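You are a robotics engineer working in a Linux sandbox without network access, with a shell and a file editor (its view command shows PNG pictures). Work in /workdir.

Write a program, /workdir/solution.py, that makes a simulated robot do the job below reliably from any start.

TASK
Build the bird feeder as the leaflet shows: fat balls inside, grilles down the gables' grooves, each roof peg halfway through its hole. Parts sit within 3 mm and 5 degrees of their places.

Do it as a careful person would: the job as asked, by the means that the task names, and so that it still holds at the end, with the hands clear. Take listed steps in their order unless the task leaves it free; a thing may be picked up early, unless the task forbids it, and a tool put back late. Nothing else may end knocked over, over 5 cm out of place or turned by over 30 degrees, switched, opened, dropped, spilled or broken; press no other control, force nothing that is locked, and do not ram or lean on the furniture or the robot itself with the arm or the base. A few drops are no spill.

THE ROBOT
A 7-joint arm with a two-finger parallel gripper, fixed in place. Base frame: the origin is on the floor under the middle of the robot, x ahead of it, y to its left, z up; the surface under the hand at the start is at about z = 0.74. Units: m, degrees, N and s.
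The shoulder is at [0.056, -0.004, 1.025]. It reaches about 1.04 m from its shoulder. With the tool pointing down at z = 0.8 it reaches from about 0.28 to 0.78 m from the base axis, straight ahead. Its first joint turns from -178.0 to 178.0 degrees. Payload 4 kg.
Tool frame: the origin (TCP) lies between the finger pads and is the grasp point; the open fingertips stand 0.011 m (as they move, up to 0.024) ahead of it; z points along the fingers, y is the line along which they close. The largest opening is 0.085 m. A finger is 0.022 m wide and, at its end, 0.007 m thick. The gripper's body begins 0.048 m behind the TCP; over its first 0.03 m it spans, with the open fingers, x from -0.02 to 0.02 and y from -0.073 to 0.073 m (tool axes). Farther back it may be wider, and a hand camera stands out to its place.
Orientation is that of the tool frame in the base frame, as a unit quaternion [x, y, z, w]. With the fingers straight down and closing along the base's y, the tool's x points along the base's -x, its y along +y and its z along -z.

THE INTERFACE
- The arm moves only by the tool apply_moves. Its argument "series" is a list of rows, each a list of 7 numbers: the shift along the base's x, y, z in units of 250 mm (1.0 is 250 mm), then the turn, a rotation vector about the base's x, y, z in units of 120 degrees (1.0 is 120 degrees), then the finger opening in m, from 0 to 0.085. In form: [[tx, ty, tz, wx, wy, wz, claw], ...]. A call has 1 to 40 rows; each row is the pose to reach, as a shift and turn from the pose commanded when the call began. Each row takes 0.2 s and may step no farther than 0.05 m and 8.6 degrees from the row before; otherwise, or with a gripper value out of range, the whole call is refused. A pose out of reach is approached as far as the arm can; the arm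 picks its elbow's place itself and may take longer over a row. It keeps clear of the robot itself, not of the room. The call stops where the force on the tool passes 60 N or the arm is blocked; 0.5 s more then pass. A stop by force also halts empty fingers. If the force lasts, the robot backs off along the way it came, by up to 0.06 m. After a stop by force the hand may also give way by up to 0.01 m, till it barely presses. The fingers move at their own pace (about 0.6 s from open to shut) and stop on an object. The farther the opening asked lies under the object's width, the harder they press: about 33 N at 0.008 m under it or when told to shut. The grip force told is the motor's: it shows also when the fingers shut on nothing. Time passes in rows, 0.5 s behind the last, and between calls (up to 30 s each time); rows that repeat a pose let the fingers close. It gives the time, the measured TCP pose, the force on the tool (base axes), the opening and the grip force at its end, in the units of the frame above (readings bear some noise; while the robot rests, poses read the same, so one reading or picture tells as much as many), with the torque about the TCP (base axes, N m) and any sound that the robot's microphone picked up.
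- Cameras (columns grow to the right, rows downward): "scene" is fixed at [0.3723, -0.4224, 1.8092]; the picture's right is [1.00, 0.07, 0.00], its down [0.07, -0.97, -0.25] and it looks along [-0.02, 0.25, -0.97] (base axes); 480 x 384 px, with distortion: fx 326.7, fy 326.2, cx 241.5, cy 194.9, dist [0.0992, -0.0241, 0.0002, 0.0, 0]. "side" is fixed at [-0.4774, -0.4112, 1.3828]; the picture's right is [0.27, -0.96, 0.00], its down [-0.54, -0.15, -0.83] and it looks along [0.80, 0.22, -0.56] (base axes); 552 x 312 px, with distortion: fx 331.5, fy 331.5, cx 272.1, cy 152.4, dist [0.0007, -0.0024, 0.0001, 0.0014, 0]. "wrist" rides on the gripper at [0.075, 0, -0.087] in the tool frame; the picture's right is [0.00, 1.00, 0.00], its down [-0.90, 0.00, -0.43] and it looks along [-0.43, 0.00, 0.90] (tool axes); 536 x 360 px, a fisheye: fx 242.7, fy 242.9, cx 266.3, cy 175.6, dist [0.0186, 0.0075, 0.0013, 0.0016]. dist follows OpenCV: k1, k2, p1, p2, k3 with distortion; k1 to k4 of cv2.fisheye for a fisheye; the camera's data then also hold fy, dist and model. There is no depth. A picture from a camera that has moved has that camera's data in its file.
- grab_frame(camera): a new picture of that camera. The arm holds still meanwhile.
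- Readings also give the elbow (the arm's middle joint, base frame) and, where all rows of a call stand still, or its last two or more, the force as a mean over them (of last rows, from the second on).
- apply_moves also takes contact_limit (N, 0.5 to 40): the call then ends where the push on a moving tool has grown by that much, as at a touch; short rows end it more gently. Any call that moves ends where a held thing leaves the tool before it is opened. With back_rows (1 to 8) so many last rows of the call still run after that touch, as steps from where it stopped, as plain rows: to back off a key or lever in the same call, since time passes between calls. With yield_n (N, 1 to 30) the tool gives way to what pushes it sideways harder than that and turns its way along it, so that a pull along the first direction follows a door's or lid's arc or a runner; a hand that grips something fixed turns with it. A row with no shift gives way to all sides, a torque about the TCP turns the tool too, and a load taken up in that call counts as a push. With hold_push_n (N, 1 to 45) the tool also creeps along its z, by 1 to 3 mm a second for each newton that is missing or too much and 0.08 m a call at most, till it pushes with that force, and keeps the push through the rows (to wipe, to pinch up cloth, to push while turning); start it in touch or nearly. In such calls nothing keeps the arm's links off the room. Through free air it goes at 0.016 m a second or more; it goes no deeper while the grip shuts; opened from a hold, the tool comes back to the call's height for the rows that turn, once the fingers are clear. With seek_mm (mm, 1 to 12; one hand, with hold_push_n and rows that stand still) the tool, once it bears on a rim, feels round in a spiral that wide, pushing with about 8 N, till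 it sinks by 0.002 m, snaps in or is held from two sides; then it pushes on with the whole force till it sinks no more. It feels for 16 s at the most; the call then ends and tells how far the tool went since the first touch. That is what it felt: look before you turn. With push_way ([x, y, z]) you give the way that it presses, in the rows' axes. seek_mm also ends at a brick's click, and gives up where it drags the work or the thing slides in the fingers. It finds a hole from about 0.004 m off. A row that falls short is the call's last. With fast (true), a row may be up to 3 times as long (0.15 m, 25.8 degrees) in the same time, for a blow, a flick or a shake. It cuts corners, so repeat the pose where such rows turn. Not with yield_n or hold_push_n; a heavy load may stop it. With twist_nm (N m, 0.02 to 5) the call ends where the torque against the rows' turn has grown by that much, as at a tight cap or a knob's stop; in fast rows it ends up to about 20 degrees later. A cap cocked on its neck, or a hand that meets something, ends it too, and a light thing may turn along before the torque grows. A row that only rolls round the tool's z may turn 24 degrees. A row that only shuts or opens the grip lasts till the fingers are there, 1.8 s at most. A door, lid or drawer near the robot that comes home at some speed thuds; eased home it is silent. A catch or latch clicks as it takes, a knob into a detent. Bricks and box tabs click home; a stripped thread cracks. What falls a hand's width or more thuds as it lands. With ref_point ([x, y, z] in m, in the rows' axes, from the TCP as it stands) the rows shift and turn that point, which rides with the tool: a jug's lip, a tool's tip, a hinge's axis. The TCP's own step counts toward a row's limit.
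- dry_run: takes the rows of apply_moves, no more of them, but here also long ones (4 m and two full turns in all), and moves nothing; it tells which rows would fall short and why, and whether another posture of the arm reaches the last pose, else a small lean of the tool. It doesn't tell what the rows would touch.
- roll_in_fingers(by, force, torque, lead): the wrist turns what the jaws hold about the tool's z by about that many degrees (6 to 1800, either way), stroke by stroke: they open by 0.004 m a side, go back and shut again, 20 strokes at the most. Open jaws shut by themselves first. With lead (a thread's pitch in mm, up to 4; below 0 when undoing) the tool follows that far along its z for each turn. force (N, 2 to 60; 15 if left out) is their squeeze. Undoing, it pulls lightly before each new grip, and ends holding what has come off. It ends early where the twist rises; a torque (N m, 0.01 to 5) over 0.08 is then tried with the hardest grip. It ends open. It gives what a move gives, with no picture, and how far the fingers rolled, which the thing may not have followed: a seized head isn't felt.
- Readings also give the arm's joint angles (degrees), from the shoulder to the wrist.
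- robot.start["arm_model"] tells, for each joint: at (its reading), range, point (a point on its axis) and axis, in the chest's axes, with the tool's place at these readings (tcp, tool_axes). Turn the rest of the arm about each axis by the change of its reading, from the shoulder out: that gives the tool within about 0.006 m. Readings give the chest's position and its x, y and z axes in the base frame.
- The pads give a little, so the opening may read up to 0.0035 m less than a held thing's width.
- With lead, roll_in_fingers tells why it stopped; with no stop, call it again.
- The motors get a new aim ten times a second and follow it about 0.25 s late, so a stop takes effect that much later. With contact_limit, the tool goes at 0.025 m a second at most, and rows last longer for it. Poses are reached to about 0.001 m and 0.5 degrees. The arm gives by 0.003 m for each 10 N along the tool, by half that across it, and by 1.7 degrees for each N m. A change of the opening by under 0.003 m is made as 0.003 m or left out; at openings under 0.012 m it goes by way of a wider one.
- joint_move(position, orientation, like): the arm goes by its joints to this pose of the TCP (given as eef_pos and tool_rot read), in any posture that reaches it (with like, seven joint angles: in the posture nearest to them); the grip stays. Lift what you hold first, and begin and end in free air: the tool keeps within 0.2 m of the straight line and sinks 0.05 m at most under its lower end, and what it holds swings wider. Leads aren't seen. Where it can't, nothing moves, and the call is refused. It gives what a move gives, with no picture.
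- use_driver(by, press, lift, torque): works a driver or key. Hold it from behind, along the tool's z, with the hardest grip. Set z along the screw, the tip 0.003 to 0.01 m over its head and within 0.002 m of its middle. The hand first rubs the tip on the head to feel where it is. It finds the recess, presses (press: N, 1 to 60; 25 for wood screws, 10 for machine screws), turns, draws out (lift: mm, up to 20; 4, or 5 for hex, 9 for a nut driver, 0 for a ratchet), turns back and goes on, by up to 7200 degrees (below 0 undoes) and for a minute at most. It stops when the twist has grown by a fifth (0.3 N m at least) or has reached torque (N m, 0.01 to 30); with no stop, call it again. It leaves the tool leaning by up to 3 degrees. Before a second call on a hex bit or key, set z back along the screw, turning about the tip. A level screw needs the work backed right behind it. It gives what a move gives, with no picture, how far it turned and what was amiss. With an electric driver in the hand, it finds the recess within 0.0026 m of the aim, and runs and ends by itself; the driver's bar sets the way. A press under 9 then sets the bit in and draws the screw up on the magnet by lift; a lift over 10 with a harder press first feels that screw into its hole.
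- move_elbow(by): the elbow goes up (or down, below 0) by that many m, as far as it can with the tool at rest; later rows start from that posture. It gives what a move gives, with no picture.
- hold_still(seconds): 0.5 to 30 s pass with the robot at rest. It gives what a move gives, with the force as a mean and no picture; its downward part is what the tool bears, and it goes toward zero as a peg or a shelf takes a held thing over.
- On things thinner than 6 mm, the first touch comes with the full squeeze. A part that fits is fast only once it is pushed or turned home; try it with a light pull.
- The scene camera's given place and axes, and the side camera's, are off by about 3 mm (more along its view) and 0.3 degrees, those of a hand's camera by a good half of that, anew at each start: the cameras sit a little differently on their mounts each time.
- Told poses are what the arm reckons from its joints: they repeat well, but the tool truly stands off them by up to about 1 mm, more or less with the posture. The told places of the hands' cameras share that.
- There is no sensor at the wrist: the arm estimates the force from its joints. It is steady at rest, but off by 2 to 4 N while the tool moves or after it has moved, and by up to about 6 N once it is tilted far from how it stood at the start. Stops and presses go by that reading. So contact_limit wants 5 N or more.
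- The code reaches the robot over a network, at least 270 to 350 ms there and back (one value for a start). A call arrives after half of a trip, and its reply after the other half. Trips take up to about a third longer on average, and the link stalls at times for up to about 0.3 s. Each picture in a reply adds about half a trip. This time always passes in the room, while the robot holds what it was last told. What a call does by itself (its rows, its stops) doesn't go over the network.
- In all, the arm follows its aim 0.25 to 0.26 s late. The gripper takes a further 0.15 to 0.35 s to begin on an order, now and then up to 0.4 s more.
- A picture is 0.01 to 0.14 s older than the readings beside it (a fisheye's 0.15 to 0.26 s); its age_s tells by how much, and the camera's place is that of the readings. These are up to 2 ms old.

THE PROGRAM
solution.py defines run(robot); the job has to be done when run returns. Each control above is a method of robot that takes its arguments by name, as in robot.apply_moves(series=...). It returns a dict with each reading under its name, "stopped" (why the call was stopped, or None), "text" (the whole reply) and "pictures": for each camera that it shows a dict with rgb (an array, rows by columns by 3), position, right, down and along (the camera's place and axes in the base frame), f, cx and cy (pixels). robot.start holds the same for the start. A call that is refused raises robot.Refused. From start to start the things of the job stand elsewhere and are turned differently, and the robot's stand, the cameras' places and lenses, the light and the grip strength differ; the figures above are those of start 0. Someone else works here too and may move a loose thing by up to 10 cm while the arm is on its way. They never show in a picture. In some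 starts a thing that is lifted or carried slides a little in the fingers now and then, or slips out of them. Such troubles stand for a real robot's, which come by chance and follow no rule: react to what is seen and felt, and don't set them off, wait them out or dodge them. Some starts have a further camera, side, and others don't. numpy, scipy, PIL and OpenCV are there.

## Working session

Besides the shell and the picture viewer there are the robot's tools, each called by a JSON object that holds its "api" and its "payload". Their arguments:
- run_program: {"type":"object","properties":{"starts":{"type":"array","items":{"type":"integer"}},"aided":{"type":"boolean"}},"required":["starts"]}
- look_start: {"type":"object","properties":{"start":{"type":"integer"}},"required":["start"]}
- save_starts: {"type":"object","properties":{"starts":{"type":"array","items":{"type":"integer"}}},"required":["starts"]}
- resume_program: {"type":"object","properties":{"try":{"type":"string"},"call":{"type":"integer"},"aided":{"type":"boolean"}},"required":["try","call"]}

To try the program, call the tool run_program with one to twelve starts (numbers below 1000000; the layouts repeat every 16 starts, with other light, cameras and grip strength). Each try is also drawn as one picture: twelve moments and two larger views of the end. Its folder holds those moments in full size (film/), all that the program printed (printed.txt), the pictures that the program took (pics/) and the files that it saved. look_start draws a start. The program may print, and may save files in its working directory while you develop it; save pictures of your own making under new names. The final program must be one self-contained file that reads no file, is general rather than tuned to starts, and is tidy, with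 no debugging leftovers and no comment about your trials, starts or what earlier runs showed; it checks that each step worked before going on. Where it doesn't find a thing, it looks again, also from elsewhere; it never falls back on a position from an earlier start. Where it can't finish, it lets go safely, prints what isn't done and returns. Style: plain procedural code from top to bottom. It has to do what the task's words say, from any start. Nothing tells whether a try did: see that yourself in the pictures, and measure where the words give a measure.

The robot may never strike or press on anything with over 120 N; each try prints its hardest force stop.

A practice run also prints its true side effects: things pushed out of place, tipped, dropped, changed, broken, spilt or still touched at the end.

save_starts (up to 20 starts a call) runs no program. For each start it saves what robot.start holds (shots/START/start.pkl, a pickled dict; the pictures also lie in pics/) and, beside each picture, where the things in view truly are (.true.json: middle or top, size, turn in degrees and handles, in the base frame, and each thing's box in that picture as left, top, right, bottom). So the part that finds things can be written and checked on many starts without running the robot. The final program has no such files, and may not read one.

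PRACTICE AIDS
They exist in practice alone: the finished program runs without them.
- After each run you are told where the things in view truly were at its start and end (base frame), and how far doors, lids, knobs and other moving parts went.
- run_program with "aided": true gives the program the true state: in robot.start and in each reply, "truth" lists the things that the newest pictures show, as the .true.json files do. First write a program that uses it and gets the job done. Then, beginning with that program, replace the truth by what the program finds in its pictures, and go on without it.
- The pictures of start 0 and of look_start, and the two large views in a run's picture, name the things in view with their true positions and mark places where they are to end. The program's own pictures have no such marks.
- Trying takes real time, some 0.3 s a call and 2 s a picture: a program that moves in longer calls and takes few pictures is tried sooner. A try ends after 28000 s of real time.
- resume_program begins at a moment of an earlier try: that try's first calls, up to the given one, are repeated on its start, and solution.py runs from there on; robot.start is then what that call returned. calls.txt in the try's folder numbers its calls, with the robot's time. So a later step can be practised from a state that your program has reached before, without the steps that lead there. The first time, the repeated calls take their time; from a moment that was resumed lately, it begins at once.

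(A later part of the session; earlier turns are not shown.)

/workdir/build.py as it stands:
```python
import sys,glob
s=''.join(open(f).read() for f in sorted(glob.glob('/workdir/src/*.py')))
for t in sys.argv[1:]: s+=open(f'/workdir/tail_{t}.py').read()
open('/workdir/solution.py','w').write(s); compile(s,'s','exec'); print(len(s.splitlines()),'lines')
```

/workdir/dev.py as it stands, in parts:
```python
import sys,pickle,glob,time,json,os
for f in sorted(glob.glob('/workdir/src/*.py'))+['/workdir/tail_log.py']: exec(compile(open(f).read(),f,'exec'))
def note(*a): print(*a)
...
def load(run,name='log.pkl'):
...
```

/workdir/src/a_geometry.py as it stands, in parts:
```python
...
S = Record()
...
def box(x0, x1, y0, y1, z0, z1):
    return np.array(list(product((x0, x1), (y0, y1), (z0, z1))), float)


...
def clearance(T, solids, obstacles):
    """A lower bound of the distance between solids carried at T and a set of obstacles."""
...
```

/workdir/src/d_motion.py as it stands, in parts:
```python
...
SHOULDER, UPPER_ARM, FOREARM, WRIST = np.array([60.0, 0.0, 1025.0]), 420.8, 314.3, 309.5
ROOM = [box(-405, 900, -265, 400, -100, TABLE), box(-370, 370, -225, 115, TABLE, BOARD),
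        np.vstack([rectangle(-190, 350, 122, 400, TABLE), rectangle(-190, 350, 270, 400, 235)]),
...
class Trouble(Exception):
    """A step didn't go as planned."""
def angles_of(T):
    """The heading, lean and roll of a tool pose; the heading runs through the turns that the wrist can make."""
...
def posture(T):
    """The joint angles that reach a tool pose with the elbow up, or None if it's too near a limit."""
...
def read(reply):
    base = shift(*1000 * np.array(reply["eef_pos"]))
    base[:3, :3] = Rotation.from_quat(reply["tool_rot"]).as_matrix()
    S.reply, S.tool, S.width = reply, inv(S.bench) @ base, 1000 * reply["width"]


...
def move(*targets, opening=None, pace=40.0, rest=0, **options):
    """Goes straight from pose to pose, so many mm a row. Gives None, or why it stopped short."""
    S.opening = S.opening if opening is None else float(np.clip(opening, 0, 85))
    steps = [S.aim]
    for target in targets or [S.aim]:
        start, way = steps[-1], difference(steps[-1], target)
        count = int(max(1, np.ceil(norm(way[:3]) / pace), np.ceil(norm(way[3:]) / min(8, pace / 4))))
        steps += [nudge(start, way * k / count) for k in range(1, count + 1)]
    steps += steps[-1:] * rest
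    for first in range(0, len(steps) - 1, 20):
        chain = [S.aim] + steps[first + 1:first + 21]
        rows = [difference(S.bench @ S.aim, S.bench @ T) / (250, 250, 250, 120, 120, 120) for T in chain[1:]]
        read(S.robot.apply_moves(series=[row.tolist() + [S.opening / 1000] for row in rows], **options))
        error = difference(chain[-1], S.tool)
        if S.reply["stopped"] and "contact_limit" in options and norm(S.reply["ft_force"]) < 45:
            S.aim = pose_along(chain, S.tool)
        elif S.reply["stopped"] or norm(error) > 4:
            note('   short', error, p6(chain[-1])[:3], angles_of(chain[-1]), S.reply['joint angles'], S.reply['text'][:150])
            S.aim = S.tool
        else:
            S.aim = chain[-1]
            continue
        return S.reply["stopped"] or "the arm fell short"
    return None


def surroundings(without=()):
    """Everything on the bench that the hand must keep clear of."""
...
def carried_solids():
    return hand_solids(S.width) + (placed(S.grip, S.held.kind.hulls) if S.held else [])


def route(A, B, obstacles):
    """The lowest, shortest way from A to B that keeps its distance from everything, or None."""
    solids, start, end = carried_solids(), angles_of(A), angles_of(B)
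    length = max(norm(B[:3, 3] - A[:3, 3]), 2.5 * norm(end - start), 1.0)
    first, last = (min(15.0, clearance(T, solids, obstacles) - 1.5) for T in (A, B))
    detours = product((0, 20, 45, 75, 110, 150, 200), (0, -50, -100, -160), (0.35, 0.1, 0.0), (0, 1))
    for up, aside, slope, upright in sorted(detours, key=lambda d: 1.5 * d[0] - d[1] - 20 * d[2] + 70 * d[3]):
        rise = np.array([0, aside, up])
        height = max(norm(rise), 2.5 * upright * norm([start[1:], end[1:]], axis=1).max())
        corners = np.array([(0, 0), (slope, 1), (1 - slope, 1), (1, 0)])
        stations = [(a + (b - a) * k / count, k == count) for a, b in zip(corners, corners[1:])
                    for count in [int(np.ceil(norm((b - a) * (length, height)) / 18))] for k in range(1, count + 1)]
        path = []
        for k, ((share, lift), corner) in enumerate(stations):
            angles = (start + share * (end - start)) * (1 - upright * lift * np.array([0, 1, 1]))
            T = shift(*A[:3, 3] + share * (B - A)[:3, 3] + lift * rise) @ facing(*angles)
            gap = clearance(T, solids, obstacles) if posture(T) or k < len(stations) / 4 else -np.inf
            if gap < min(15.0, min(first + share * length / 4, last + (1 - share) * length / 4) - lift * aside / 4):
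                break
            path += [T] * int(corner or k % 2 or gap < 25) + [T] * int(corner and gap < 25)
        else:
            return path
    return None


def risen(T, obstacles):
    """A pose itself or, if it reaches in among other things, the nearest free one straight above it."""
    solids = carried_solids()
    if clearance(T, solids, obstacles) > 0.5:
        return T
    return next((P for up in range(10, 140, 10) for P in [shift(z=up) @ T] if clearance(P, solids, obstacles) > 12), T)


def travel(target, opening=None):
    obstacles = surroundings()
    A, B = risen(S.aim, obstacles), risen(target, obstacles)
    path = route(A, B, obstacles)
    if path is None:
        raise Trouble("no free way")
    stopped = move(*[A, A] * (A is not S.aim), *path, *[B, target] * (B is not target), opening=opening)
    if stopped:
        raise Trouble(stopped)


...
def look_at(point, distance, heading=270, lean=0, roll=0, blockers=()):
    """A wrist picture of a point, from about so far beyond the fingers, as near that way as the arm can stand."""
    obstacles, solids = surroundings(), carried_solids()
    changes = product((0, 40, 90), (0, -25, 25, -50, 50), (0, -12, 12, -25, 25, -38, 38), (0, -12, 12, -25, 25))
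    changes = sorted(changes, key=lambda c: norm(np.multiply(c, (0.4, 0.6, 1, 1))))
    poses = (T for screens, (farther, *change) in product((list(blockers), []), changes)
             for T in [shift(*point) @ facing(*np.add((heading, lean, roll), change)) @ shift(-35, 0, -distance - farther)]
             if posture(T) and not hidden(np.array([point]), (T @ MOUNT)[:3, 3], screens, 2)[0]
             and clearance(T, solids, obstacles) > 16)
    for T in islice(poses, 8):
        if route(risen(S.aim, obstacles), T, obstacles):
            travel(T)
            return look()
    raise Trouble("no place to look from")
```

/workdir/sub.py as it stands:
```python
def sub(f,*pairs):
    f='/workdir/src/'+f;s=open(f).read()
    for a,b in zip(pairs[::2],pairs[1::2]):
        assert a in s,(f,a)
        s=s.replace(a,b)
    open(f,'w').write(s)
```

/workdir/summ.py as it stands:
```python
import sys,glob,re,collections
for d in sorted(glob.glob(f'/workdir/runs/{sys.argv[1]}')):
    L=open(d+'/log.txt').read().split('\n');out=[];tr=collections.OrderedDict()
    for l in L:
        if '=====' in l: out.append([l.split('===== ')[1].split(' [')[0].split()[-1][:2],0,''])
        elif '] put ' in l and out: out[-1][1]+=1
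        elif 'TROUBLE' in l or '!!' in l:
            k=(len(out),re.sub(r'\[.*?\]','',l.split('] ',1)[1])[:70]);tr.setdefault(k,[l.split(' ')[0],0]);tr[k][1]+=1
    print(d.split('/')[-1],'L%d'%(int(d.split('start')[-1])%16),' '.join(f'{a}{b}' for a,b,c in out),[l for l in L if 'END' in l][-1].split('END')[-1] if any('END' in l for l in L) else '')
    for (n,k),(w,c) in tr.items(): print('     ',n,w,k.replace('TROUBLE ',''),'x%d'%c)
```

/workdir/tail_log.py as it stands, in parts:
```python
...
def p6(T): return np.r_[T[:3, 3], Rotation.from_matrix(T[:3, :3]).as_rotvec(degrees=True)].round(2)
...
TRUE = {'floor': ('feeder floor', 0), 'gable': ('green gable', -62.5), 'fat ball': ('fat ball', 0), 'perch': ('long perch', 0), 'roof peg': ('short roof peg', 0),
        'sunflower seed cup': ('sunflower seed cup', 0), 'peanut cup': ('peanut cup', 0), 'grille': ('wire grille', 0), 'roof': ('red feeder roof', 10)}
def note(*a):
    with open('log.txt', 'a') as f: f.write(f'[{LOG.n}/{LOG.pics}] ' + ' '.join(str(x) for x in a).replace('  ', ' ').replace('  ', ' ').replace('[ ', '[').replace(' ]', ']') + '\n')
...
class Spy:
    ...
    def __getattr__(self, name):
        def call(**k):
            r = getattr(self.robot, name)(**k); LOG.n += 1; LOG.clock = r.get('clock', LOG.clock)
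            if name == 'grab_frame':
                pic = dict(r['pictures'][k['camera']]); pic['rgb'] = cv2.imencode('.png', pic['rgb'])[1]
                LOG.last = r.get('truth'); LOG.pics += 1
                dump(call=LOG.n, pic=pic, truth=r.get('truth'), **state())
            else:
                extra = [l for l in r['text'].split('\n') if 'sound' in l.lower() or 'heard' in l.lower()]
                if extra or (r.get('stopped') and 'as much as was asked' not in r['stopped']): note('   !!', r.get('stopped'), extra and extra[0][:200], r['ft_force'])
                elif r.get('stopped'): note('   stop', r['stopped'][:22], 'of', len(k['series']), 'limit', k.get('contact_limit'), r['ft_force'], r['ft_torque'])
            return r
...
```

```bash
cd /workdir && cat > moves2.py <<'EOF'
exec(open('dev.py').read())
N={'green gable':2,'wire grille':2,'fat ball':3,'long perch':2,'short roof peg':2}
for d in sorted(glob.glob(f'/workdir/runs/{sys.argv[1]}')):
    E=[]
    try:
      with open(d+'/log.pkl','rb') as f:
        while len(E)<16:
            try: E.append(pickle.load(f))
            except EOFError: break
    except FileNotFoundError: continue
    seen={}
    for i,e in enumerate(E):
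        for t in e.get('truth') or []:
            p=np.array(t['centre'])*1000;old=seen.setdefault(t['name'],[])
            if not any(norm(p-q)<5 for q in old):
                if len(old)>=N.get(t['name'],1) and t['name'] in [x[0] for x in TRUE.values()]: print(d[-12:],i,e['call'],t['name'],p.round(),[q.round() for q in old])
                old.append(p)
EOF
timeout 550 python moves2.py '0*' | head -30; ls runs | wc -l
```

```text
s/012_start0 3 142 fat ball [ 421. -264.  858.] [array([ 396., -290.,  797.]), array([  63., -310.,  776.]), array([ -10., -402.,  776.])]
s/012_start0 4 144 fat ball [ 433. -252.  840.] [array([ 396., -290.,  797.]), array([  63., -310.,  776.]), array([ -10., -402.,  776.]), array([ 421., -264.,  858.])]
s/012_start0 5 153 fat ball [ 433. -253.  797.] [array([ 396., -290.,  797.]), array([  63., -310.,  776.]), array([ -10., -402.,  776.]), array([ 421., -264.,  858.]), array([ 433., -252.,  840.])]
s/012_start0 9 165 fat ball [ 370. -314.  859.] [array([ 396., -290.,  797.]), array([  63., -310.,  776.]), array([ -10., -402.,  776.]), array([ 421., -264.,  858.]), array([ 433., -252.,  840.]), array([ 433., -253.,  797.])]
s/012_start0 10 167 fat ball [ 358. -326.  841.] [array([ 396., -290.,  797.]), array([  63., -310.,  776.]), array([ -10., -402.,  776.]), array([ 421., -264.,  858.]), array([ 433., -252.,  840.]), array([ 433., -253.,  797.]), array([ 370., -314.,  859.])]
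s/012_start0 11 176 fat ball [ 359. -327.  797.] [array([ 396., -290.,  797.]), array([  63., -310.,  776.]), array([ -10., -402.,  776.]), array([ 421., -264.,  858.]), array([ 433., -252.,  840.]), array([ 433., -253.,  797.]), array([ 370., -314.,  859.]), array([ 358., -326.,  841.])]
s/012_start0 15 188 long perch [ 443. -335.  831.] [array([ 357., -131.,  767.]), array([325., -99., 767.])]
s/013_start0 3 296 wire grille [ 419. -309.  943.] [array([565., -71., 792.]), array([526., -33., 792.])]
s/013_start0 4 298 wire grille [ 420. -309.  923.] [array([565., -71., 792.]), array([526., -33., 792.]), array([ 419., -309.,  943.])]
s/013_start0 5 306 wire grille [ 418. -312.  906.] [array([565., -71., 792.]), array([526., -33., 792.]), array([ 419., -309.,  943.]), array([ 420., -309.,  923.])]
s/013_start0 6 313 wire grille [ 418. -312.  816.] [array([565., -71., 792.]), array([526., -33., 792.]), array([ 419., -309.,  943.]), array([ 420., -309.,  923.]), array([ 418., -312.,  906.])]
s/013_start0 10 327 wire grille [ 373. -266.  940.] [array([565., -71., 792.]), array([526., -33., 792.]), array([ 419., -309.,  943.]), array([ 420., -309.,  923.]), array([ 418., -312.,  906.]), array([ 418., -312.,  816.])]
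s/013_start0 11 329 wire grille [ 374. -266.  922.] [array([565., -71., 792.]), array([526., -33., 792.]), array([ 419., -309.,  943.]), array([ 420., -309.,  923.]), array([ 418., -312.,  906.]), array([ 418., -312.,  816.]), array([ 373., -266.,  940.])]
s/013_start0 12 333 wire grille [ 374. -267.  904.] [array([565., -71., 792.]), array([526., -33., 792.]), array([ 419., -309.,  943.]), array([ 420., -309.,  923.]), array([ 418., -312.,  906.]), array([ 418., -312.,  816.]), array([ 373., -266.,  940.]), array([ 374., -266.,  922.])]
s/013_start0 13 340 wire grille [ 374. -268.  816.] [array([565., -71., 792.]), array([526., -33., 792.]), array([ 419., -309.,  943.]), array([ 420., -309.,  923.]), array([ 418., -312.,  906.]), array([ 418., -312.,  816.]), array([ 373., -266.,  940.]), array([ 374., -266.,  922.]), array([ 374., -267.,  904.])]
s/014_start0 3 354 red feeder roof [ 396. -288.  941.] [array([ 194., -477.,  780.])]
s/014_start0 4 356 red feeder roof [ 396. -290.  921.] [array([ 194., -477.,  780.]), array([ 396., -288.,  941.])]
s/014_start0 5 359 red feeder roof [ 396. -290.  910.] [array([ 194., -477.,  780.]), array([ 396., -288.,  941.]), array([ 396., -290.,  921.])]
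s/014_start0 6 365 red feeder roof [ 396. -290.  884.] [array([ 194., -477.,  780.]), array([ 396., -288.,  941.]), array([ 396., -290.,  921.]), array([ 396., -290.,  910.])]
s/014_start0 10 378 short roof peg [ 488. -197.  924.] [array([ 242., -246.,  767.]), array([ 210., -214.,  767.])]
s/014_start0 11 380 short roof peg [ 484. -201.  897.] [array([ 242., -246.,  767.]), array([ 210., -214.,  767.]), array([ 488., -197.,  924.])]
s/014_start0 12 389 short roof peg [ 477. -207.  896.] [array([ 242., -246.,  767.]), array([ 210., -214.,  767.]), array([ 488., -197.,  924.]), array([ 484., -201.,  897.])]
s/014_start0 12 389 red feeder roof [ 390. -296.  885.] [array([ 194., -477.,  780.]), array([ 396., -288.,  941.]), array([ 396., -290.,  921.]), array([ 396., -290.,  910.]), array([ 396., -290.,  884.])]
s/014_start0 14 399 green gable [ 330. -355.  839.] [array([ 334., -352.,  838.]), array([ 458., -228.,  838.])]
s/015_start0 3 379 short roof peg [ 489. -196.  925.] [array([ 242., -246.,  767.]), array([ 210., -214.,  767.])]
s/015_start0 4 381 short roof peg [ 488. -197.  902.] [array([ 242., -246.,  767.]), array([ 210., -214.,  767.]), array([ 489., -196.,  925.])]
s/015_start0 5 387 short roof peg [ 481. -205.  902.] [array([ 242., -246.,  767.]), array([ 210., -214.,  767.]), array([ 489., -196.,  925.]), array([ 488., -197.,  902.])]
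s/015_start0 10 417 short roof peg [ 457. -229.  900.] [array([ 242., -246.,  767.]), array([ 210., -214.,  767.]), array([ 489., -196.,  925.]), array([ 488., -197.,  902.]), array([ 481., -205.,  902.])]
s/015_start0 15 431 short roof peg [ 301. -382.  923.] [array([ 242., -246.,  767.]), array([ 210., -214.,  767.]), array([ 489., -196.,  925.]), array([ 488., -197.,  902.]), array([ 481., -205.,  902.]), array([ 457., -229.,  900.])]
019_start208 3 360 wire grille [ 402. -284.  990.] [array([565., -72., 792.]), array([526., -33., 792.])]
52
```

```bash
cd /workdir && timeout 550 python moves2.py '01[67]*' | cut -c1-200 | head; ls runs | tr '\n' ' '
```

```text
002_start1 003_start3 004_start4 006_start0 007_start0 008_start0 008_start101 008_start104 008_start105 008_start106 008_start107 008_start111 008_start113 008_start114 008_start118 008_start119 008_start125 009_start0 010_start0 011_start0 012_start0 013_start0 014_start0 015_start0 016_start209 016_start210 016_start211 016_start212 016_start213 016_start214 016_start215 016_start216 016_start217 016_start218 016_start219 016_start223 017_start208 017_start210 017_start211 017_start212 017_start213 017_start214 017_start215 017_start216 017_start217 017_start218 017_start219 017_start223 018_start211 019_start208 020_start213 021_start213 
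```

```bash
cd /workdir && python - <<'EOF'
from sub import sub
sub('d_motion.py', '''def route(A, B, obstacles):
    """The lowest, shortest way from A to B that keeps its distance from everything, or None."""''',
'''def routes(A, B, obstacles):
    """Ways from A to B that keep their distance from everything, the lowest and shortest first."""''',
'''    detours = product((0, 20, 45, 75, 110, 150, 200), (0, -50, -100, -160), (0.35, 0.1, 0.0), (0, 1))
    for up, aside, slope, upright in sorted(detours, key=lambda d: 1.5 * d[0] - d[1] - 20 * d[2] + 70 * d[3]):''',
'''    detours = product((0, 20, 45, 75, 110, 150, 200), (0, -50, -100, -160, 50), (0.35, 0.1, 0.0), (0, 1))
    detours = sorted(detours, key=lambda d: 1.5 * d[0] + abs(d[1]) - 20 * d[2] + 70 * d[3])
    for unchecked, (up, aside, slope, upright) in product((0, 0.25), detours):''',
'''if posture(T) or k < len(stations) / 4 else -np.inf''','''if posture(T) or k < unchecked * len(stations) else -np.inf''',
'''last + (1 - share) * length / 4) - lift * aside / 4):''','''last + (1 - share) * length / 4) + lift * abs(aside) / 4):''',
'''        else:
            return path
    return None
''','''        else:
            yield path
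''',
'''    obstacles = surroundings()
    A, B = risen(S.aim, obstacles), risen(target, obstacles)
    path = route(A, B, obstacles)
    if path is None:
        raise Trouble("no free way")
    stopped = move(*[A, A] * (A is not S.aim), *path, *[B, target] * (B is not target), opening=opening)
    if stopped:
        raise Trouble(stopped)
''','''    """Takes the hand and what it holds to a pose, clear of everything. Where the arm falls short, it goes another way."""
    obstacles = surroundings()
    for skipped in (0, 4, 14):
        A, B = risen(S.aim, obstacles), risen(target, obstacles)
        paths = list(islice(routes(A, B, obstacles), skipped + 1))
        if not paths:
            note('   no way', p6(A)[:3], angles_of(A), p6(B)[:3], angles_of(B), bool(posture(A)), bool(posture(B)), clearance(A, carried_solids(), obstacles), clearance(B, carried_solids(), obstacles))
            raise Trouble("no free way")
        stopped = move(*[A, A] * (A is not S.aim), *paths[-1], *[B, target] * (B is not target), opening=opening)
        if stopped != FELL_SHORT:
            break
    if stopped:
        raise Trouble(stopped)
''',
'''        return S.reply["stopped"] or "the arm fell short"''','''        return S.reply["stopped"] or FELL_SHORT''',
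'''        if route(risen(S.aim, obstacles), T, obstacles):''','''        if any(routes(risen(S.aim, obstacles), T, obstacles)):''',
'''ROOM = [box(''','''FELL_SHORT = "the arm fell short"
ROOM = [box(''',
'''S.reply['joint angles'], S.reply['text'][:150])''','''S.reply['joint angles'], p6(S.tool)[:3], angles_of(S.tool), S.reply['text'][-260:].replace('\\n', ' '))''')
s=open('tail_log.py').read()
s=s.replace("""                extra = [l for l""","""                q = r.get('joint angles')
                if q is not None and (abs(q[6]) > 168 or q[5] < 8 or abs(q[4]) > 120 or q[3] > 144.5): note('   joints', q, p6(S.aim)[:3], angles_of(S.aim))
                extra = [l for l""")
open('tail_log.py','w').write(s)
s=open('summ.py').read()
s=s.replace("elif 'TROUBLE' in l or '!!' in l:","elif 'TROUBLE' in l or '!!' in l or ']  short' in l:").replace("k=(len(out),re.sub","l=l[:l.index(' short')+6] if ']  short' in l else l\n            k=(len(out),re.sub")
open('summ.py','w').write(s)
EOF
python build.py log; python -c "
import pickle;s=pickle.load(open('shots/0/start.pkl','rb'));print([(j['range']) for j in s['arm_model']['joints']] if 'joints' in s['arm_model'] else s['arm_model'])"
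```

```text
1500 lines
{'at': [-41.61, 47.87, -88.62, 91.2, 48.1, 88.01, 131.93], 'range': [[-175.0, 175.0], [-126.0, 126.0], [-175.0, 175.0], [2.0, 145.0], [-175.0, 175.0], [-117.0, 117.0], [-175.0, 175.0]], 'point': [[0.06, 0.0, -0.1284], [0.0564, -0.004, 0.0], [0.1689, -0.1124, 0.1411], [0.2824, -0.213, 0.287], [0.4178, -0.0544, 0.285], [0.488, 0.0248, 0.2817], [0.4886, 0.0249, 0.1142]], 'axis': [[0.0, 0.0, 1.0], [0.664, 0.7477, 0.0], [-0.5546, 0.4925, -0.6708], [-0.4854, 0.4632, 0.7415], [-0.6641, -0.747, 0.0319], [-0.7474, 0.6644, -0.0037], [-0.0047, 0.0003, 1.0]], 'slides': [False, False, False, False, False, False, False], 'tcp': [0.4893, 0.0249, -0.0278], 'tool_axes': [[-1.0, -0.0053, -0.0047], [-0.0053, 1.0, -0.0003], [0.0047, -0.0003, -1.0]]}
```

{"api": "run_program", "payload": {"starts": [320,322,323,324,326,327,329,331,332,333,334,335], "aided": true}}

```text
start 320: the program ran to its end; ended at 1099 s after 534 calls; force stops 0; side effects: none; picture: runs/022_start320/film.png
truly, at the start (base frame, m): green gable middle [0.651, -0.12, 0.832], turned -135.0 degrees; wire grille middle [0.565, -0.072, 0.792], turned -135.0 degrees; short roof peg middle [0.242, -0.246, 0.767], turned -135.0 degrees; long perch middle [0.357, -0.131, 0.767], turned -135.0 degrees; sunflower seed cup middle [0.675, -0.055, 0.767], turned -81.0 degrees; green gable middle [0.601, -0.17, 0.832], turned 45.0 degrees; wire grille middle [0.526, -0.033, 0.792], turned -135.0 degrees; short roof peg middle [0.21, -0.214, 0.767], turned -135.0 degrees; long perch middle [0.325, -0.099, 0.767], turned -135.0 degrees; peanut cup middle [0.4, 0.03, 0.767], turned 1.0 degrees; fat ball middle [0.152, -0.279, 0.781], turned -135.0 degrees; fat ball middle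 [0.063, -0.31, 0.776], turned 135.0 degrees; fat ball middle [-0.01, -0.402, 0.776], turned 77.0 degrees; red feeder roof middle [0.194, -0.477, 0.78], turned -45.0 degrees; joinery board middle [0.357, -0.251, 0.759], turned -135.0 degrees; feeder floor middle [0.396, -0.29, 0.776], turned -135.0 degrees
truly, at the end (base frame, m): green gable middle [0.334, -0.353, 0.838], turned -135.0 degrees; wire grille middle [0.419, -0.311, 0.816], turned -135.0 degrees; short roof peg middle [0.458, -0.228, 0.9], turned 45.0 degrees; long perch middle [0.442, -0.337, 0.793], turned -135.0 degrees; sunflower seed cup middle [0.49, -0.197, 0.781], turned 51.0 degrees; green gable middle [0.459, -0.227, 0.839], turned 45.0 degrees; wire grille middle [0.375, -0.267, 0.816], turned -135.0 degrees; short roof peg middle [0.333, -0.353, 0.9], turned -135.0 degrees; long perch middle [0.349, -0.244, 0.793], turned -135.0 degrees; peanut cup middle [0.303, -0.383, 0.781], turned -95.0 degrees; fat ball middle [0.396, -0.29, 0.797], turned -60.0 degrees; fat ball middle [0.433, -0.253, 0.797], turned -150.0 degrees; fat ball middle [0.359, -0.327, 0.797], turned -73.0 degrees; red feeder roof middle [0.396, -0.29, 0.884], turned -135.0 degrees; joinery board middle [0.357, -0.251, 0.759], turned -135.0 degrees; feeder floor middle [0.396, -0.29, 0.776], turned -135.0 degrees
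The feeder is built.

start 322: the program ran to its end; ended at 1474 s after 677 calls; force stops 0; side effects: none; picture: runs/022_start322/film.png
truly, at the start (base frame, m): green gable middle [0.595, 0.425, 0.832], turned -90.0 degrees; wire grille middle [0.5, 0.399, 0.792], turned -90.0 degrees; short roof peg middle [0.395, 0.047, 0.767], turned -90.0 degrees; long perch middle [0.395, 0.21, 0.767], turned -90.0 degrees; sunflower seed cup middle [0.294, 0.234, 0.761], turned -163.0 degrees; green gable middle [0.595, 0.355, 0.832], turned 90.0 degrees; wire grille middle [0.445, 0.399, 0.792], turned -90.0 degrees; short roof peg middle [0.35, 0.047, 0.767], turned -90.0 degrees; long perch middle [0.35, 0.21, 0.767], turned -90.0 degrees; peanut cup middle [0.366, 0.408, 0.767], turned 151.0 degrees; fat ball middle [0.355, -0.04, 0.781], turned -90.0 degrees; fat ball middle [0.355, -0.12, 0.781], turned -90.0 degrees; fat ball middle [0.36, -0.295, 0.764], turned 37.0 degrees; red feeder roof middle [0.539, -0.174, 0.78], turned 167.0 degrees; feeder floor middle [0.535, 0.125, 0.776], turned -90.0 degrees; joinery board middle [0.48, 0.125, 0.759], turned -90.0 degrees
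truly, at the end (base frame, m): green gable middle [0.535, 0.037, 0.838], turned -90.0 degrees; wire grille middle [0.504, 0.127, 0.816], turned -90.0 degrees; short roof peg middle [0.535, 0.216, 0.9], turned -90.0 degrees; long perch middle [0.602, 0.127, 0.793], turned -90.0 degrees; sunflower seed cup middle [0.536, 0.258, 0.781], turned -93.0 degrees; green gable middle [0.535, 0.215, 0.839], turned 90.0 degrees; wire grille middle [0.566, 0.127, 0.816], turned -90.0 degrees; short roof peg middle [0.535, 0.039, 0.9], turned 90.0 degrees; long perch middle [0.47, 0.127, 0.793], turned -90.0 degrees; peanut cup middle [0.536, -0.006, 0.781], turned -173.0 degrees; fat ball middle [0.535, 0.126, 0.797], turned -30.0 degrees; fat ball middle [0.535, 0.178, 0.797], turned 59.0 degrees; fat ball middle [0.535, 0.074, 0.797], turned 50.0 degrees; red feeder roof middle [0.536, 0.126, 0.884], turned -90.0 degrees; joinery board middle [0.48, 0.125, 0.759], turned -90.0 degrees; feeder floor middle [0.535, 0.126, 0.776], turned -90.0 degrees
The feeder is built.

start 323: the program ran to its end; ended at 1053 s after 498 calls; force stops 0; side effects: none; picture: runs/022_start323/film.png
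truly, at the start (base frame, m): green gable middle [0.757, -0.014, 0.832], turned -135.0 degrees; wire grille middle [0.671, 0.035, 0.792], turned -135.0 degrees; short roof peg middle [0.348, -0.14, 0.767], turned -135.0 degrees; long perch middle [0.463, -0.025, 0.767], turned -135.0 degrees; sunflower seed cup middle [0.613, 0.118, 0.767], turned 169.0 degrees; green gable middle [0.707, -0.064, 0.832], turned 45.0 degrees; wire grille middle [0.632, 0.073, 0.792], turned -135.0 degrees; short roof peg middle [0.316, -0.108, 0.767], turned -135.0 degrees; long perch middle [0.431, 0.007, 0.767], turned -135.0 degrees; peanut cup middle [0.422, 0.072, 0.762], turned -63.0 degrees; fat ball middle [0.258, -0.173, 0.781], turned -135.0 degrees; fat ball middle [0.201, -0.23, 0.781], turned -135.0 degrees; fat ball middle [0.081, -0.355, 0.764], turned -54.0 degrees; red feeder roof middle [0.3, -0.371, 0.78], turned -45.0 degrees
truly, at the end (base frame, m): green gable middle [0.439, -0.246, 0.839], turned -135.0 degrees; wire grille middle [0.525, -0.205, 0.816], turned -135.0 degrees; short roof peg middle [0.565, -0.121, 0.9], turned -135.0 degrees; long perch middle [0.549, -0.23, 0.793], turned -135.0 degrees; sunflower seed cup middle [0.596, -0.09, 0.781], turned 86.0 degrees; green gable middle [0.564, -0.121, 0.838], turned 45.0 degrees; wire grille middle [0.481, -0.161, 0.816], turned 45.0 degrees; short roof peg middle [0.44, -0.246, 0.9], turned 45.0 degrees; long perch middle [0.455, -0.138, 0.793], turned -135.0 degrees; peanut cup middle [0.41, -0.277, 0.781], turned -133.0 degrees; fat ball middle [0.502, -0.184, 0.797], turned -75.0 degrees; fat ball middle [0.539, -0.147, 0.797], turned 0.0 degrees; fat ball middle [0.465, -0.221, 0.797], turned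 -146.0 degrees; red feeder roof middle [0.502, -0.184, 0.884], turned -135.0 degrees; joinery board middle [0.463, -0.145, 0.759], turned -135.0 degrees; feeder floor middle [0.502, -0.184, 0.776], turned -135.0 degrees
The feeder is built.

start 324: the program ran to its end; ended at 1050 s after 512 calls; force stops 0; side effects: none; picture: runs/022_start324/film.png
truly, at the start (base frame, m): green gable middle [0.792, -0.12, 0.832], turned -135.0 degrees; wire grille middle [0.706, -0.072, 0.792], turned -135.0 degrees; short roof peg middle [0.383, -0.246, 0.767], turned -135.0 degrees; long perch middle [0.498, -0.131, 0.767], turned -135.0 degrees; sunflower seed cup middle [0.699, 0.095, 0.761], turned 47.0 degrees; green gable middle [0.742, -0.17, 0.832], turned 45.0 degrees; wire grille middle [0.668, -0.033, 0.792], turned -135.0 degrees; short roof peg middle [0.351, -0.214, 0.767], turned -135.0 degrees; long perch middle [0.467, -0.099, 0.767], turned -135.0 degrees; peanut cup middle [0.574, 0.017, 0.767], turned -21.0 degrees; fat ball middle [0.293, -0.279, 0.781], turned -135.0 degrees; fat ball middle [0.216, -0.3, 0.776], turned 124.0 degrees; fat ball middle [0.135, -0.482, 0.764], turned -107.0 degrees; red feeder roof middle [0.306, -0.48, 0.78], turned 42.0 degrees
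truly, at the end (base frame, m): green gable middle [0.474, -0.352, 0.838], turned -135.0 degrees; wire grille middle [0.56, -0.311, 0.816], turned -135.0 degrees; short roof peg middle [0.6, -0.227, 0.9], turned -135.0 degrees; long perch middle [0.585, -0.336, 0.793], turned -135.0 degrees; sunflower seed cup middle [0.631, -0.196, 0.781], turned -145.0 degrees; green gable middle [0.6, -0.227, 0.838], turned 45.0 degrees; wire grille middle [0.516, -0.267, 0.816], turned -135.0 degrees; short roof peg middle [0.475, -0.352, 0.9], turned -135.0 degrees; long perch middle [0.49, -0.243, 0.793], turned -135.0 degrees; peanut cup middle [0.445, -0.384, 0.781], turned -45.0 degrees; fat ball middle [0.537, -0.29, 0.797], turned 166.0 degrees; fat ball middle [0.574, -0.253, 0.797], turned -162.0 degrees; fat ball middle [0.501, -0.327, 0.797], turned 145.0 degrees; red feeder roof middle [0.536, -0.29, 0.884], turned 45.0 degrees; joinery board middle [0.499, -0.251, 0.759], turned -135.0 degrees; feeder floor middle [0.538, -0.29, 0.776], turned -135.0 degrees
The feeder is built.

start 326: the program ran to its end; ended at 1116 s after 542 calls; force stops 0; side effects: none; picture: runs/022_start326/film.png
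truly, at the start (base frame, m): green gable middle [0.686, -0.085, 0.832], turned -135.0 degrees; wire grille middle [0.6, -0.036, 0.792], turned -135.0 degrees; short roof peg middle [0.277, -0.211, 0.767], turned -135.0 degrees; long perch middle [0.392, -0.095, 0.767], turned -135.0 degrees; sunflower seed cup middle [0.715, 0.008, 0.761], turned -92.0 degrees; green gable middle [0.636, -0.134, 0.832], turned 45.0 degrees; wire grille middle [0.561, 0.003, 0.792], turned -135.0 degrees; short roof peg middle [0.245, -0.179, 0.767], turned -135.0 degrees; long perch middle [0.361, -0.064, 0.767], turned -135.0 degrees; peanut cup middle [0.499, 0.008, 0.767], turned -68.0 degrees; fat ball middle [0.187, -0.244, 0.781], turned -135.0 degrees; fat ball middle [0.131, -0.301, 0.781], turned -135.0 degrees; fat ball middle [-0.053, -0.399, 0.764], turned -164.0 degrees; red feeder roof middle [0.23, -0.442, 0.78], turned -45.0 degrees; feeder floor middle [0.432, -0.255, 0.776], turned -135.0 degrees; bird feeder leaflet middle [0.535, -0.484, 0.873], turned -135.0 degrees
truly, at the end (base frame, m): green gable middle [0.369, -0.316, 0.838], turned -135.0 degrees; wire grille middle [0.454, -0.275, 0.816], turned -135.0 degrees; short roof peg middle [0.495, -0.191, 0.9], turned -135.0 degrees; long perch middle [0.479, -0.301, 0.793], turned -135.0 degrees; sunflower seed cup middle [0.526, -0.161, 0.781], turned 73.0 degrees; green gable middle [0.494, -0.192, 0.838], turned 45.0 degrees; wire grille middle [0.411, -0.232, 0.816], turned 45.0 degrees; short roof peg middle [0.369, -0.317, 0.9], turned -135.0 degrees; long perch middle [0.385, -0.207, 0.793], turned -135.0 degrees; peanut cup middle [0.339, -0.348, 0.781], turned 76.0 degrees; fat ball middle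 [0.431, -0.255, 0.797], turned -90.0 degrees; fat ball middle [0.468, -0.218, 0.797], turned 0.0 degrees; fat ball middle [0.395, -0.291, 0.797], turned 58.0 degrees; red feeder roof middle [0.432, -0.255, 0.884], turned 45.0 degrees; joinery board middle [0.393, -0.216, 0.759], turned -135.0 degrees; feeder floor middle [0.432, -0.255, 0.776], turned -135.0 degrees
The feeder is built.

start 327: the program ran to its end; ended at 1068 s after 493 calls; force stops 0; side effects: none; picture: runs/022_start327/film.png
truly, at the start (base frame, m): green gable middle [0.651, -0.191, 0.832], turned -135.0 degrees; wire grille middle [0.565, -0.142, 0.792], turned -135.0 degrees; short roof peg middle [0.242, -0.317, 0.767], turned -135.0 degrees; long perch middle [0.357, -0.202, 0.767], turned -135.0 degrees; sunflower seed cup middle [0.453, 0.002, 0.767], turned -42.0 degrees; green gable middle [0.601, -0.24, 0.832], turned 45.0 degrees; wire grille middle [0.526, -0.103, 0.792], turned -135.0 degrees; short roof peg middle [0.21, -0.285, 0.767], turned -135.0 degrees; long perch middle [0.325, -0.17, 0.767], turned -135.0 degrees; peanut cup middle [0.267, -0.15, 0.761], turned 173.0 degrees; fat ball middle [-0.047, -0.483, 0.764], turned 113.0 degrees; fat ball middle [0.095, -0.407, 0.781], turned -135.0 degrees; fat ball middle [0.039, -0.463, 0.781], turned -135.0 degrees; red feeder roof middle [0.194, -0.548, 0.78], turned -45.0 degrees; feeder floor middle [0.396, -0.361, 0.776], turned -135.0 degrees; joinery board middle [0.357, -0.322, 0.759], turned -135.0 degrees
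truly, at the end (base frame, m): green gable middle [0.333, -0.423, 0.838], turned -135.0 degrees; wire grille middle [0.418, -0.382, 0.816], turned -135.0 degrees; short roof peg middle [0.242, -0.317, 0.767], turned -135.0 degrees; long perch middle [0.443, -0.406, 0.793], turned -135.0 degrees; sunflower seed cup middle [0.49, -0.267, 0.781], turned 77.0 degrees; green gable middle [0.458, -0.298, 0.838], turned 45.0 degrees; wire grille middle [0.484, -0.123, 0.772], turned -124.0 degrees; short roof peg middle [0.21, -0.285, 0.767], turned -135.0 degrees; long perch middle [0.35, -0.313, 0.793], turned -135.0 degrees; peanut cup middle [0.303, -0.454, 0.781], turned 99.0 degrees; fat ball middle [0.359, -0.397, 0.797], turned -28.0 degrees; fat ball middle [0.396, -0.361, 0.797], turned -75.0 degrees; fat ball middle [0.433, -0.324, 0.797], turned -105.0 degrees; red feeder roof middle [0.194, -0.548, 0.78], turned -45.0 degrees; joinery board middle [0.357, -0.322, 0.759], turned -135.0 degrees; feeder floor middle [0.396, -0.361, 0.776], turned -135.0 degrees
Stopped: the grille isn't where it was. Not done: grille, roof, roof peg, roof peg

start 329: the program ran to its end; ended at 995 s after 495 calls; force stops 0; side effects: none; picture: runs/022_start329/film.png
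truly, at the start (base frame, m): green gable middle [0.595, 0.375, 0.832], turned -90.0 degrees; wire grille middle [0.5, 0.349, 0.792], turned -90.0 degrees; short roof peg middle [0.395, -0.003, 0.767], turned -90.0 degrees; long perch middle [0.395, 0.16, 0.767], turned -90.0 degrees; sunflower seed cup middle [0.3, 0.441, 0.763], turned -91.0 degrees; green gable middle [0.595, 0.305, 0.832], turned 90.0 degrees; wire grille middle [0.445, 0.349, 0.792], turned -90.0 degrees; short roof peg middle [0.35, -0.003, 0.767], turned -90.0 degrees; long perch middle [0.35, 0.16, 0.767], turned -90.0 degrees; peanut cup middle [0.296, 0.124, 0.761], turned 171.0 degrees; fat ball middle [0.355, -0.09, 0.781], turned -90.0 degrees; fat ball middle [0.31, -0.159, 0.776], turned 101.0 degrees; fat ball middle [0.302, -0.333, 0.764], turned 123.0 degrees; red feeder roof middle [0.482, -0.237, 0.78], turned -5.0 degrees
truly, at the end (base frame, m): green gable middle [0.535, -0.013, 0.838], turned -90.0 degrees; wire grille middle [0.566, 0.077, 0.816], turned 90.0 degrees; short roof peg middle [0.534, 0.165, 0.9], turned -90.0 degrees; long perch middle [0.601, 0.076, 0.793], turned -90.0 degrees; sunflower seed cup middle [0.535, 0.208, 0.781], turned 53.0 degrees; green gable middle [0.534, 0.164, 0.839], turned 90.0 degrees; wire grille middle [0.504, 0.077, 0.816], turned -90.0 degrees; short roof peg middle [0.535, -0.013, 0.9], turned 90.0 degrees; long perch middle [0.468, 0.075, 0.793], turned -90.0 degrees; peanut cup middle [0.535, -0.056, 0.781], turned 100.0 degrees; fat ball middle [0.535, 0.075, 0.797], turned -149.0 degrees; fat ball middle [0.535, 0.127, 0.797], turned 177.0 degrees; fat ball middle [0.535, 0.023, 0.797], turned -26.0 degrees; red feeder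 roof middle [0.535, 0.075, 0.884], turned -90.0 degrees; joinery board middle [0.48, 0.075, 0.759], turned -90.0 degrees; feeder floor middle [0.535, 0.075, 0.776], turned -90.0 degrees
The feeder is built.

start 331: the program ran to its end; ended at 1265 s after 588 calls; force stops 0; side effects: none; picture: runs/022_start331/film.png
truly, at the start (base frame, m): green gable middle [0.495, 0.425, 0.832], turned -90.0 degrees; wire grille middle [0.4, 0.399, 0.792], turned -90.0 degrees; short roof peg middle [0.295, 0.047, 0.767], turned -90.0 degrees; long perch middle [0.295, 0.21, 0.767], turned -90.0 degrees; sunflower seed cup middle [0.199, 0.437, 0.762], turned -119.0 degrees; green gable middle [0.495, 0.355, 0.832], turned 90.0 degrees; wire grille middle [0.345, 0.399, 0.792], turned -90.0 degrees; short roof peg middle [0.25, 0.047, 0.767], turned -90.0 degrees; long perch middle [0.25, 0.21, 0.767], turned -90.0 degrees; peanut cup middle [0.453, 0.475, 0.767], turned -21.0 degrees; fat ball middle [0.255, -0.04, 0.781], turned -90.0 degrees; fat ball middle [0.255, -0.12, 0.781], turned -90.0 degrees; fat ball middle [0.193, -0.251, 0.764], turned -35.0 degrees; red feeder roof middle [0.425, -0.15, 0.78], turned 0.0 degrees; feeder floor middle [0.435, 0.125, 0.776], turned -90.0 degrees; joinery board middle [0.38, 0.125, 0.759], turned -90.0 degrees
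truly, at the end (base frame, m): green gable middle [0.436, 0.037, 0.838], turned -90.0 degrees; wire grille middle [0.404, 0.127, 0.816], turned -90.0 degrees; short roof peg middle [0.435, 0.213, 0.9], turned -90.0 degrees; long perch middle [0.502, 0.124, 0.793], turned -90.0 degrees; sunflower seed cup middle [0.436, 0.257, 0.781], turned -52.0 degrees; green gable middle [0.435, 0.214, 0.838], turned 90.0 degrees; wire grille middle [0.466, 0.127, 0.816], turned -90.0 degrees; short roof peg middle [0.436, 0.039, 0.9], turned -90.0 degrees; long perch middle [0.369, 0.126, 0.793], turned -90.0 degrees; peanut cup middle [0.436, -0.008, 0.781], turned -55.0 degrees; fat ball middle [0.435, 0.125, 0.797], turned -31.0 degrees; fat ball middle [0.435, 0.177, 0.797], turned 13.0 degrees; fat ball middle [0.435, 0.073, 0.797], turned -171.0 degrees; red feeder roof middle [0.436, 0.125, 0.884], turned 90.0 degrees; joinery board middle [0.38, 0.125, 0.759], turned -90.0 degrees; feeder floor middle [0.435, 0.125, 0.776], turned -90.0 degrees
The feeder is built.

start 332: the program ran to its end; ended at 1101 s after 539 calls; force stops 0; side effects: none; picture: runs/022_start332/film.png
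truly, at the start (base frame, m): green gable middle [0.686, -0.156, 0.832], turned -135.0 degrees; wire grille middle [0.6, -0.107, 0.792], turned -135.0 degrees; short roof peg middle [0.277, -0.281, 0.767], turned -135.0 degrees; long perch middle [0.392, -0.166, 0.767], turned -135.0 degrees; sunflower seed cup middle [0.574, 0.018, 0.767], turned -155.0 degrees; green gable middle [0.636, -0.205, 0.832], turned 45.0 degrees; wire grille middle [0.561, -0.068, 0.792], turned -135.0 degrees; short roof peg middle [0.245, -0.25, 0.767], turned -135.0 degrees; long perch middle [0.361, -0.134, 0.767], turned -135.0 degrees; peanut cup middle [0.483, 0.058, 0.763], turned 38.0 degrees; fat ball middle [0.187, -0.315, 0.781], turned -135.0 degrees; fat ball middle [0.131, -0.371, 0.781], turned -135.0 degrees; fat ball middle [0.074, -0.428, 0.781], turned -135.0 degrees; red feeder roof middle [0.23, -0.513, 0.78], turned -45.0 degrees; joinery board middle [0.393, -0.287, 0.759], turned -135.0 degrees; feeder floor middle [0.431, -0.326, 0.776], turned -135.0 degrees
truly, at the end (base frame, m): green gable middle [0.369, -0.388, 0.839], turned -135.0 degrees; wire grille middle [0.455, -0.347, 0.816], turned -135.0 degrees; short roof peg middle [0.493, -0.264, 0.9], turned 45.0 degrees; long perch middle [0.478, -0.373, 0.793], turned -135.0 degrees; sunflower seed cup middle [0.526, -0.232, 0.781], turned 89.0 degrees; green gable middle [0.494, -0.263, 0.838], turned 45.0 degrees; wire grille middle [0.411, -0.303, 0.816], turned 45.0 degrees; short roof peg middle [0.369, -0.389, 0.9], turned 45.0 degrees; long perch middle [0.385, -0.279, 0.793], turned -135.0 degrees; peanut cup middle [0.338, -0.419, 0.781], turned -20.0 degrees; fat ball middle [0.431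, -0.326, 0.797], turned -90.0 degrees; fat ball middle [0.468, -0.289, 0.797], turned -13.0 degrees; fat ball middle [0.395, -0.362, 0.797], turned -165.0 degrees; red feeder roof middle [0.432, -0.326, 0.884], turned -135.0 degrees; joinery board middle [0.393, -0.287, 0.759], turned -135.0 degrees; feeder floor middle [0.432, -0.326, 0.776], turned -135.0 degrees
The feeder is built.

start 333: the program ran to its end; ended at 1145 s after 541 calls; force stops 0; side effects: none; picture: runs/022_start333/film.png
truly, at the start (base frame, m): green gable middle [0.721, -0.12, 0.832], turned -135.0 degrees; wire grille middle [0.636, -0.071, 0.792], turned -135.0 degrees; short roof peg middle [0.313, -0.246, 0.767], turned -135.0 degrees; long perch middle [0.428, -0.131, 0.767], turned -135.0 degrees; sunflower seed cup middle [0.563, 0.105, 0.767], turned 131.0 degrees; green gable middle [0.672, -0.17, 0.832], turned 45.0 degrees; wire grille middle [0.597, -0.033, 0.792], turned -135.0 degrees; short roof peg middle [0.281, -0.214, 0.767], turned -135.0 degrees; long perch middle [0.396, -0.099, 0.767], turned -135.0 degrees; peanut cup middle [0.735, -0.049, 0.767], turned 14.0 degrees; fat ball middle [0.275, -0.327, 0.776], turned -145.0 degrees; fat ball middle [0.166, -0.336, 0.781], turned -135.0 degrees; fat ball middle [0.053, -0.392, 0.776], turned 104.0 degrees; red feeder roof middle [0.265, -0.477, 0.78], turned -45.0 degrees; feeder floor middle [0.467, -0.29, 0.776], turned -135.0 degrees; joinery board middle [0.428, -0.251, 0.759], turned -135.0 degrees
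truly, at the end (base frame, m): green gable middle [0.404, -0.352, 0.838], turned -135.0 degrees; wire grille middle [0.489, -0.311, 0.816], turned -135.0 degrees; short roof peg middle [0.528, -0.229, 0.9], turned 45.0 degrees; long perch middle [0.514, -0.336, 0.793], turned -135.0 degrees; sunflower seed cup middle [0.561, -0.197, 0.781], turned 30.0 degrees; green gable middle [0.53, -0.227, 0.839], turned 45.0 degrees; wire grille middle [0.445, -0.267, 0.816], turned -135.0 degrees; short roof peg middle [0.403, -0.353, 0.9], turned -135.0 degrees; long perch middle [0.42, -0.243, 0.793], turned -135.0 degrees; peanut cup middle [0.374, -0.384, 0.781], turned -58.0 degrees; fat ball middle [0.467, -0.29, 0.797], turned 170.0 degrees; fat ball middle [0.503, -0.253, 0.797], turned -16.0 degrees; fat ball middle [0.43, -0.327, 0.797], turned -47.0 degrees; red feeder roof middle [0.467, -0.29, 0.884], turned 45.0 degrees; joinery board middle [0.428, -0.251, 0.759], turned -135.0 degrees; feeder floor middle [0.467, -0.29, 0.776], turned -135.0 degrees
The feeder is built.

start 334: the program ran to its end; ended at 1095 s after 517 calls; force stops 0; side effects: none; picture: runs/022_start334/film.png
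truly, at the start (base frame, m): green gable middle [0.757, -0.085, 0.832], turned -135.0 degrees; wire grille middle [0.671, -0.036, 0.792], turned -135.0 degrees; short roof peg middle [0.348, -0.211, 0.767], turned -135.0 degrees; long perch middle [0.463, -0.096, 0.767], turned -135.0 degrees; sunflower seed cup middle [0.56, 0.075, 0.767], turned 52.0 degrees; green gable middle [0.707, -0.134, 0.832], turned 45.0 degrees; wire grille middle [0.632, 0.003, 0.792], turned -135.0 degrees; short roof peg middle [0.316, -0.179, 0.767], turned -135.0 degrees; long perch middle [0.431, -0.064, 0.767], turned -135.0 degrees; peanut cup middle [0.428, 0.007, 0.762], turned -160.0 degrees; fat ball middle [0.258, -0.244, 0.781], turned -135.0 degrees; fat ball middle [0.201, -0.301, 0.781], turned -135.0 degrees; fat ball middle [0.145, -0.357, 0.781], turned -135.0 degrees; red feeder roof middle [0.3, -0.442, 0.78], turned -45.0 degrees
truly, at the end (base frame, m): green gable middle [0.439, -0.317, 0.838], turned -135.0 degrees; wire grille middle [0.524, -0.276, 0.816], turned -135.0 degrees; short roof peg middle [0.564, -0.192, 0.9], turned -135.0 degrees; long perch middle [0.548, -0.301, 0.793], turned -135.0 degrees; sunflower seed cup middle [0.596, -0.161, 0.781], turned -177.0 degrees; green gable middle [0.564, -0.192, 0.839], turned 45.0 degrees; wire grille middle [0.48, -0.232, 0.816], turned -135.0 degrees; short roof peg middle [0.439, -0.317, 0.9], turned -135.0 degrees; long perch middle [0.455, -0.207, 0.793], turned -135.0 degrees; peanut cup middle [0.409, -0.348, 0.781], turned 124.0 degrees; fat ball middle [0.502, -0.255, 0.797], turned -75.0 degrees; fat ball middle [0.539, -0.218, 0.797], turned -15.0 degrees; fat ball middle [0.465, -0.291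, 0.797], turned 163.0 degrees; red feeder roof middle [0.502, -0.254, 0.884], turned 45.0 degrees; joinery board middle [0.463, -0.216, 0.759], turned -135.0 degrees; feeder floor middle [0.502, -0.255, 0.776], turned -135.0 degrees
The feeder is built.

start 335: the program ran to its end; ended at 1153 s after 559 calls; force stops 0; side effects: none; picture: runs/022_start335/film.png
truly, at the start (base frame, m): green gable middle [0.686, -0.085, 0.832], turned -135.0 degrees; wire grille middle [0.6, -0.036, 0.792], turned -135.0 degrees; short roof peg middle [0.277, -0.211, 0.767], turned -135.0 degrees; long perch middle [0.392, -0.096, 0.767], turned -135.0 degrees; sunflower seed cup middle [0.704, -0.011, 0.767], turned -24.0 degrees; green gable middle [0.636, -0.134, 0.832], turned 45.0 degrees; wire grille middle [0.561, 0.003, 0.792], turned -135.0 degrees; short roof peg middle [0.245, -0.179, 0.767], turned -135.0 degrees; long perch middle [0.361, -0.064, 0.767], turned -135.0 degrees; peanut cup middle [0.742, -0.077, 0.767], turned -113.0 degrees; fat ball middle [0.187, -0.244, 0.781], turned -135.0 degrees; fat ball middle [0.131, -0.301, 0.781], turned -135.0 degrees; fat ball middle [0.035, -0.34, 0.776], turned 111.0 degrees; red feeder roof middle [0.23, -0.442, 0.78], turned -45.0 degrees; feeder floor middle [0.431, -0.255, 0.776], turned -135.0 degrees; joinery board middle [0.393, -0.216, 0.759], turned -135.0 degrees
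truly, at the end (base frame, m): green gable middle [0.37, -0.317, 0.839], turned -135.0 degrees; wire grille middle [0.455, -0.276, 0.816], turned 45.0 degrees; short roof peg middle [0.494, -0.193, 0.9], turned -135.0 degrees; long perch middle [0.478, -0.302, 0.793], turned -135.0 degrees; sunflower seed cup middle [0.524, -0.161, 0.781], turned 83.0 degrees; green gable middle [0.494, -0.192, 0.838], turned 45.0 degrees; wire grille middle [0.411, -0.232, 0.816], turned 45.0 degrees; short roof peg middle [0.371, -0.316, 0.9], turned 45.0 degrees; long perch middle [0.386, -0.208, 0.793], turned 45.0 degrees; peanut cup middle [0.338, -0.347, 0.781], turned -74.0 degrees; fat ball middle [0.431, -0.255, 0.797], turned -75.0 degrees; fat ball middle [0.468, -0.218, 0.797], turned -1.0 degrees; fat ball middle [0.395, -0.291, 0.797], turned 36.0 degrees; red feeder roof middle [0.432, -0.254, 0.884], turned -135.0 degrees; joinery board middle [0.393, -0.216, 0.759], turned -135.0 degrees; feeder floor middle [0.432, -0.255, 0.776], turned -135.0 degrees
The feeder is built.
```

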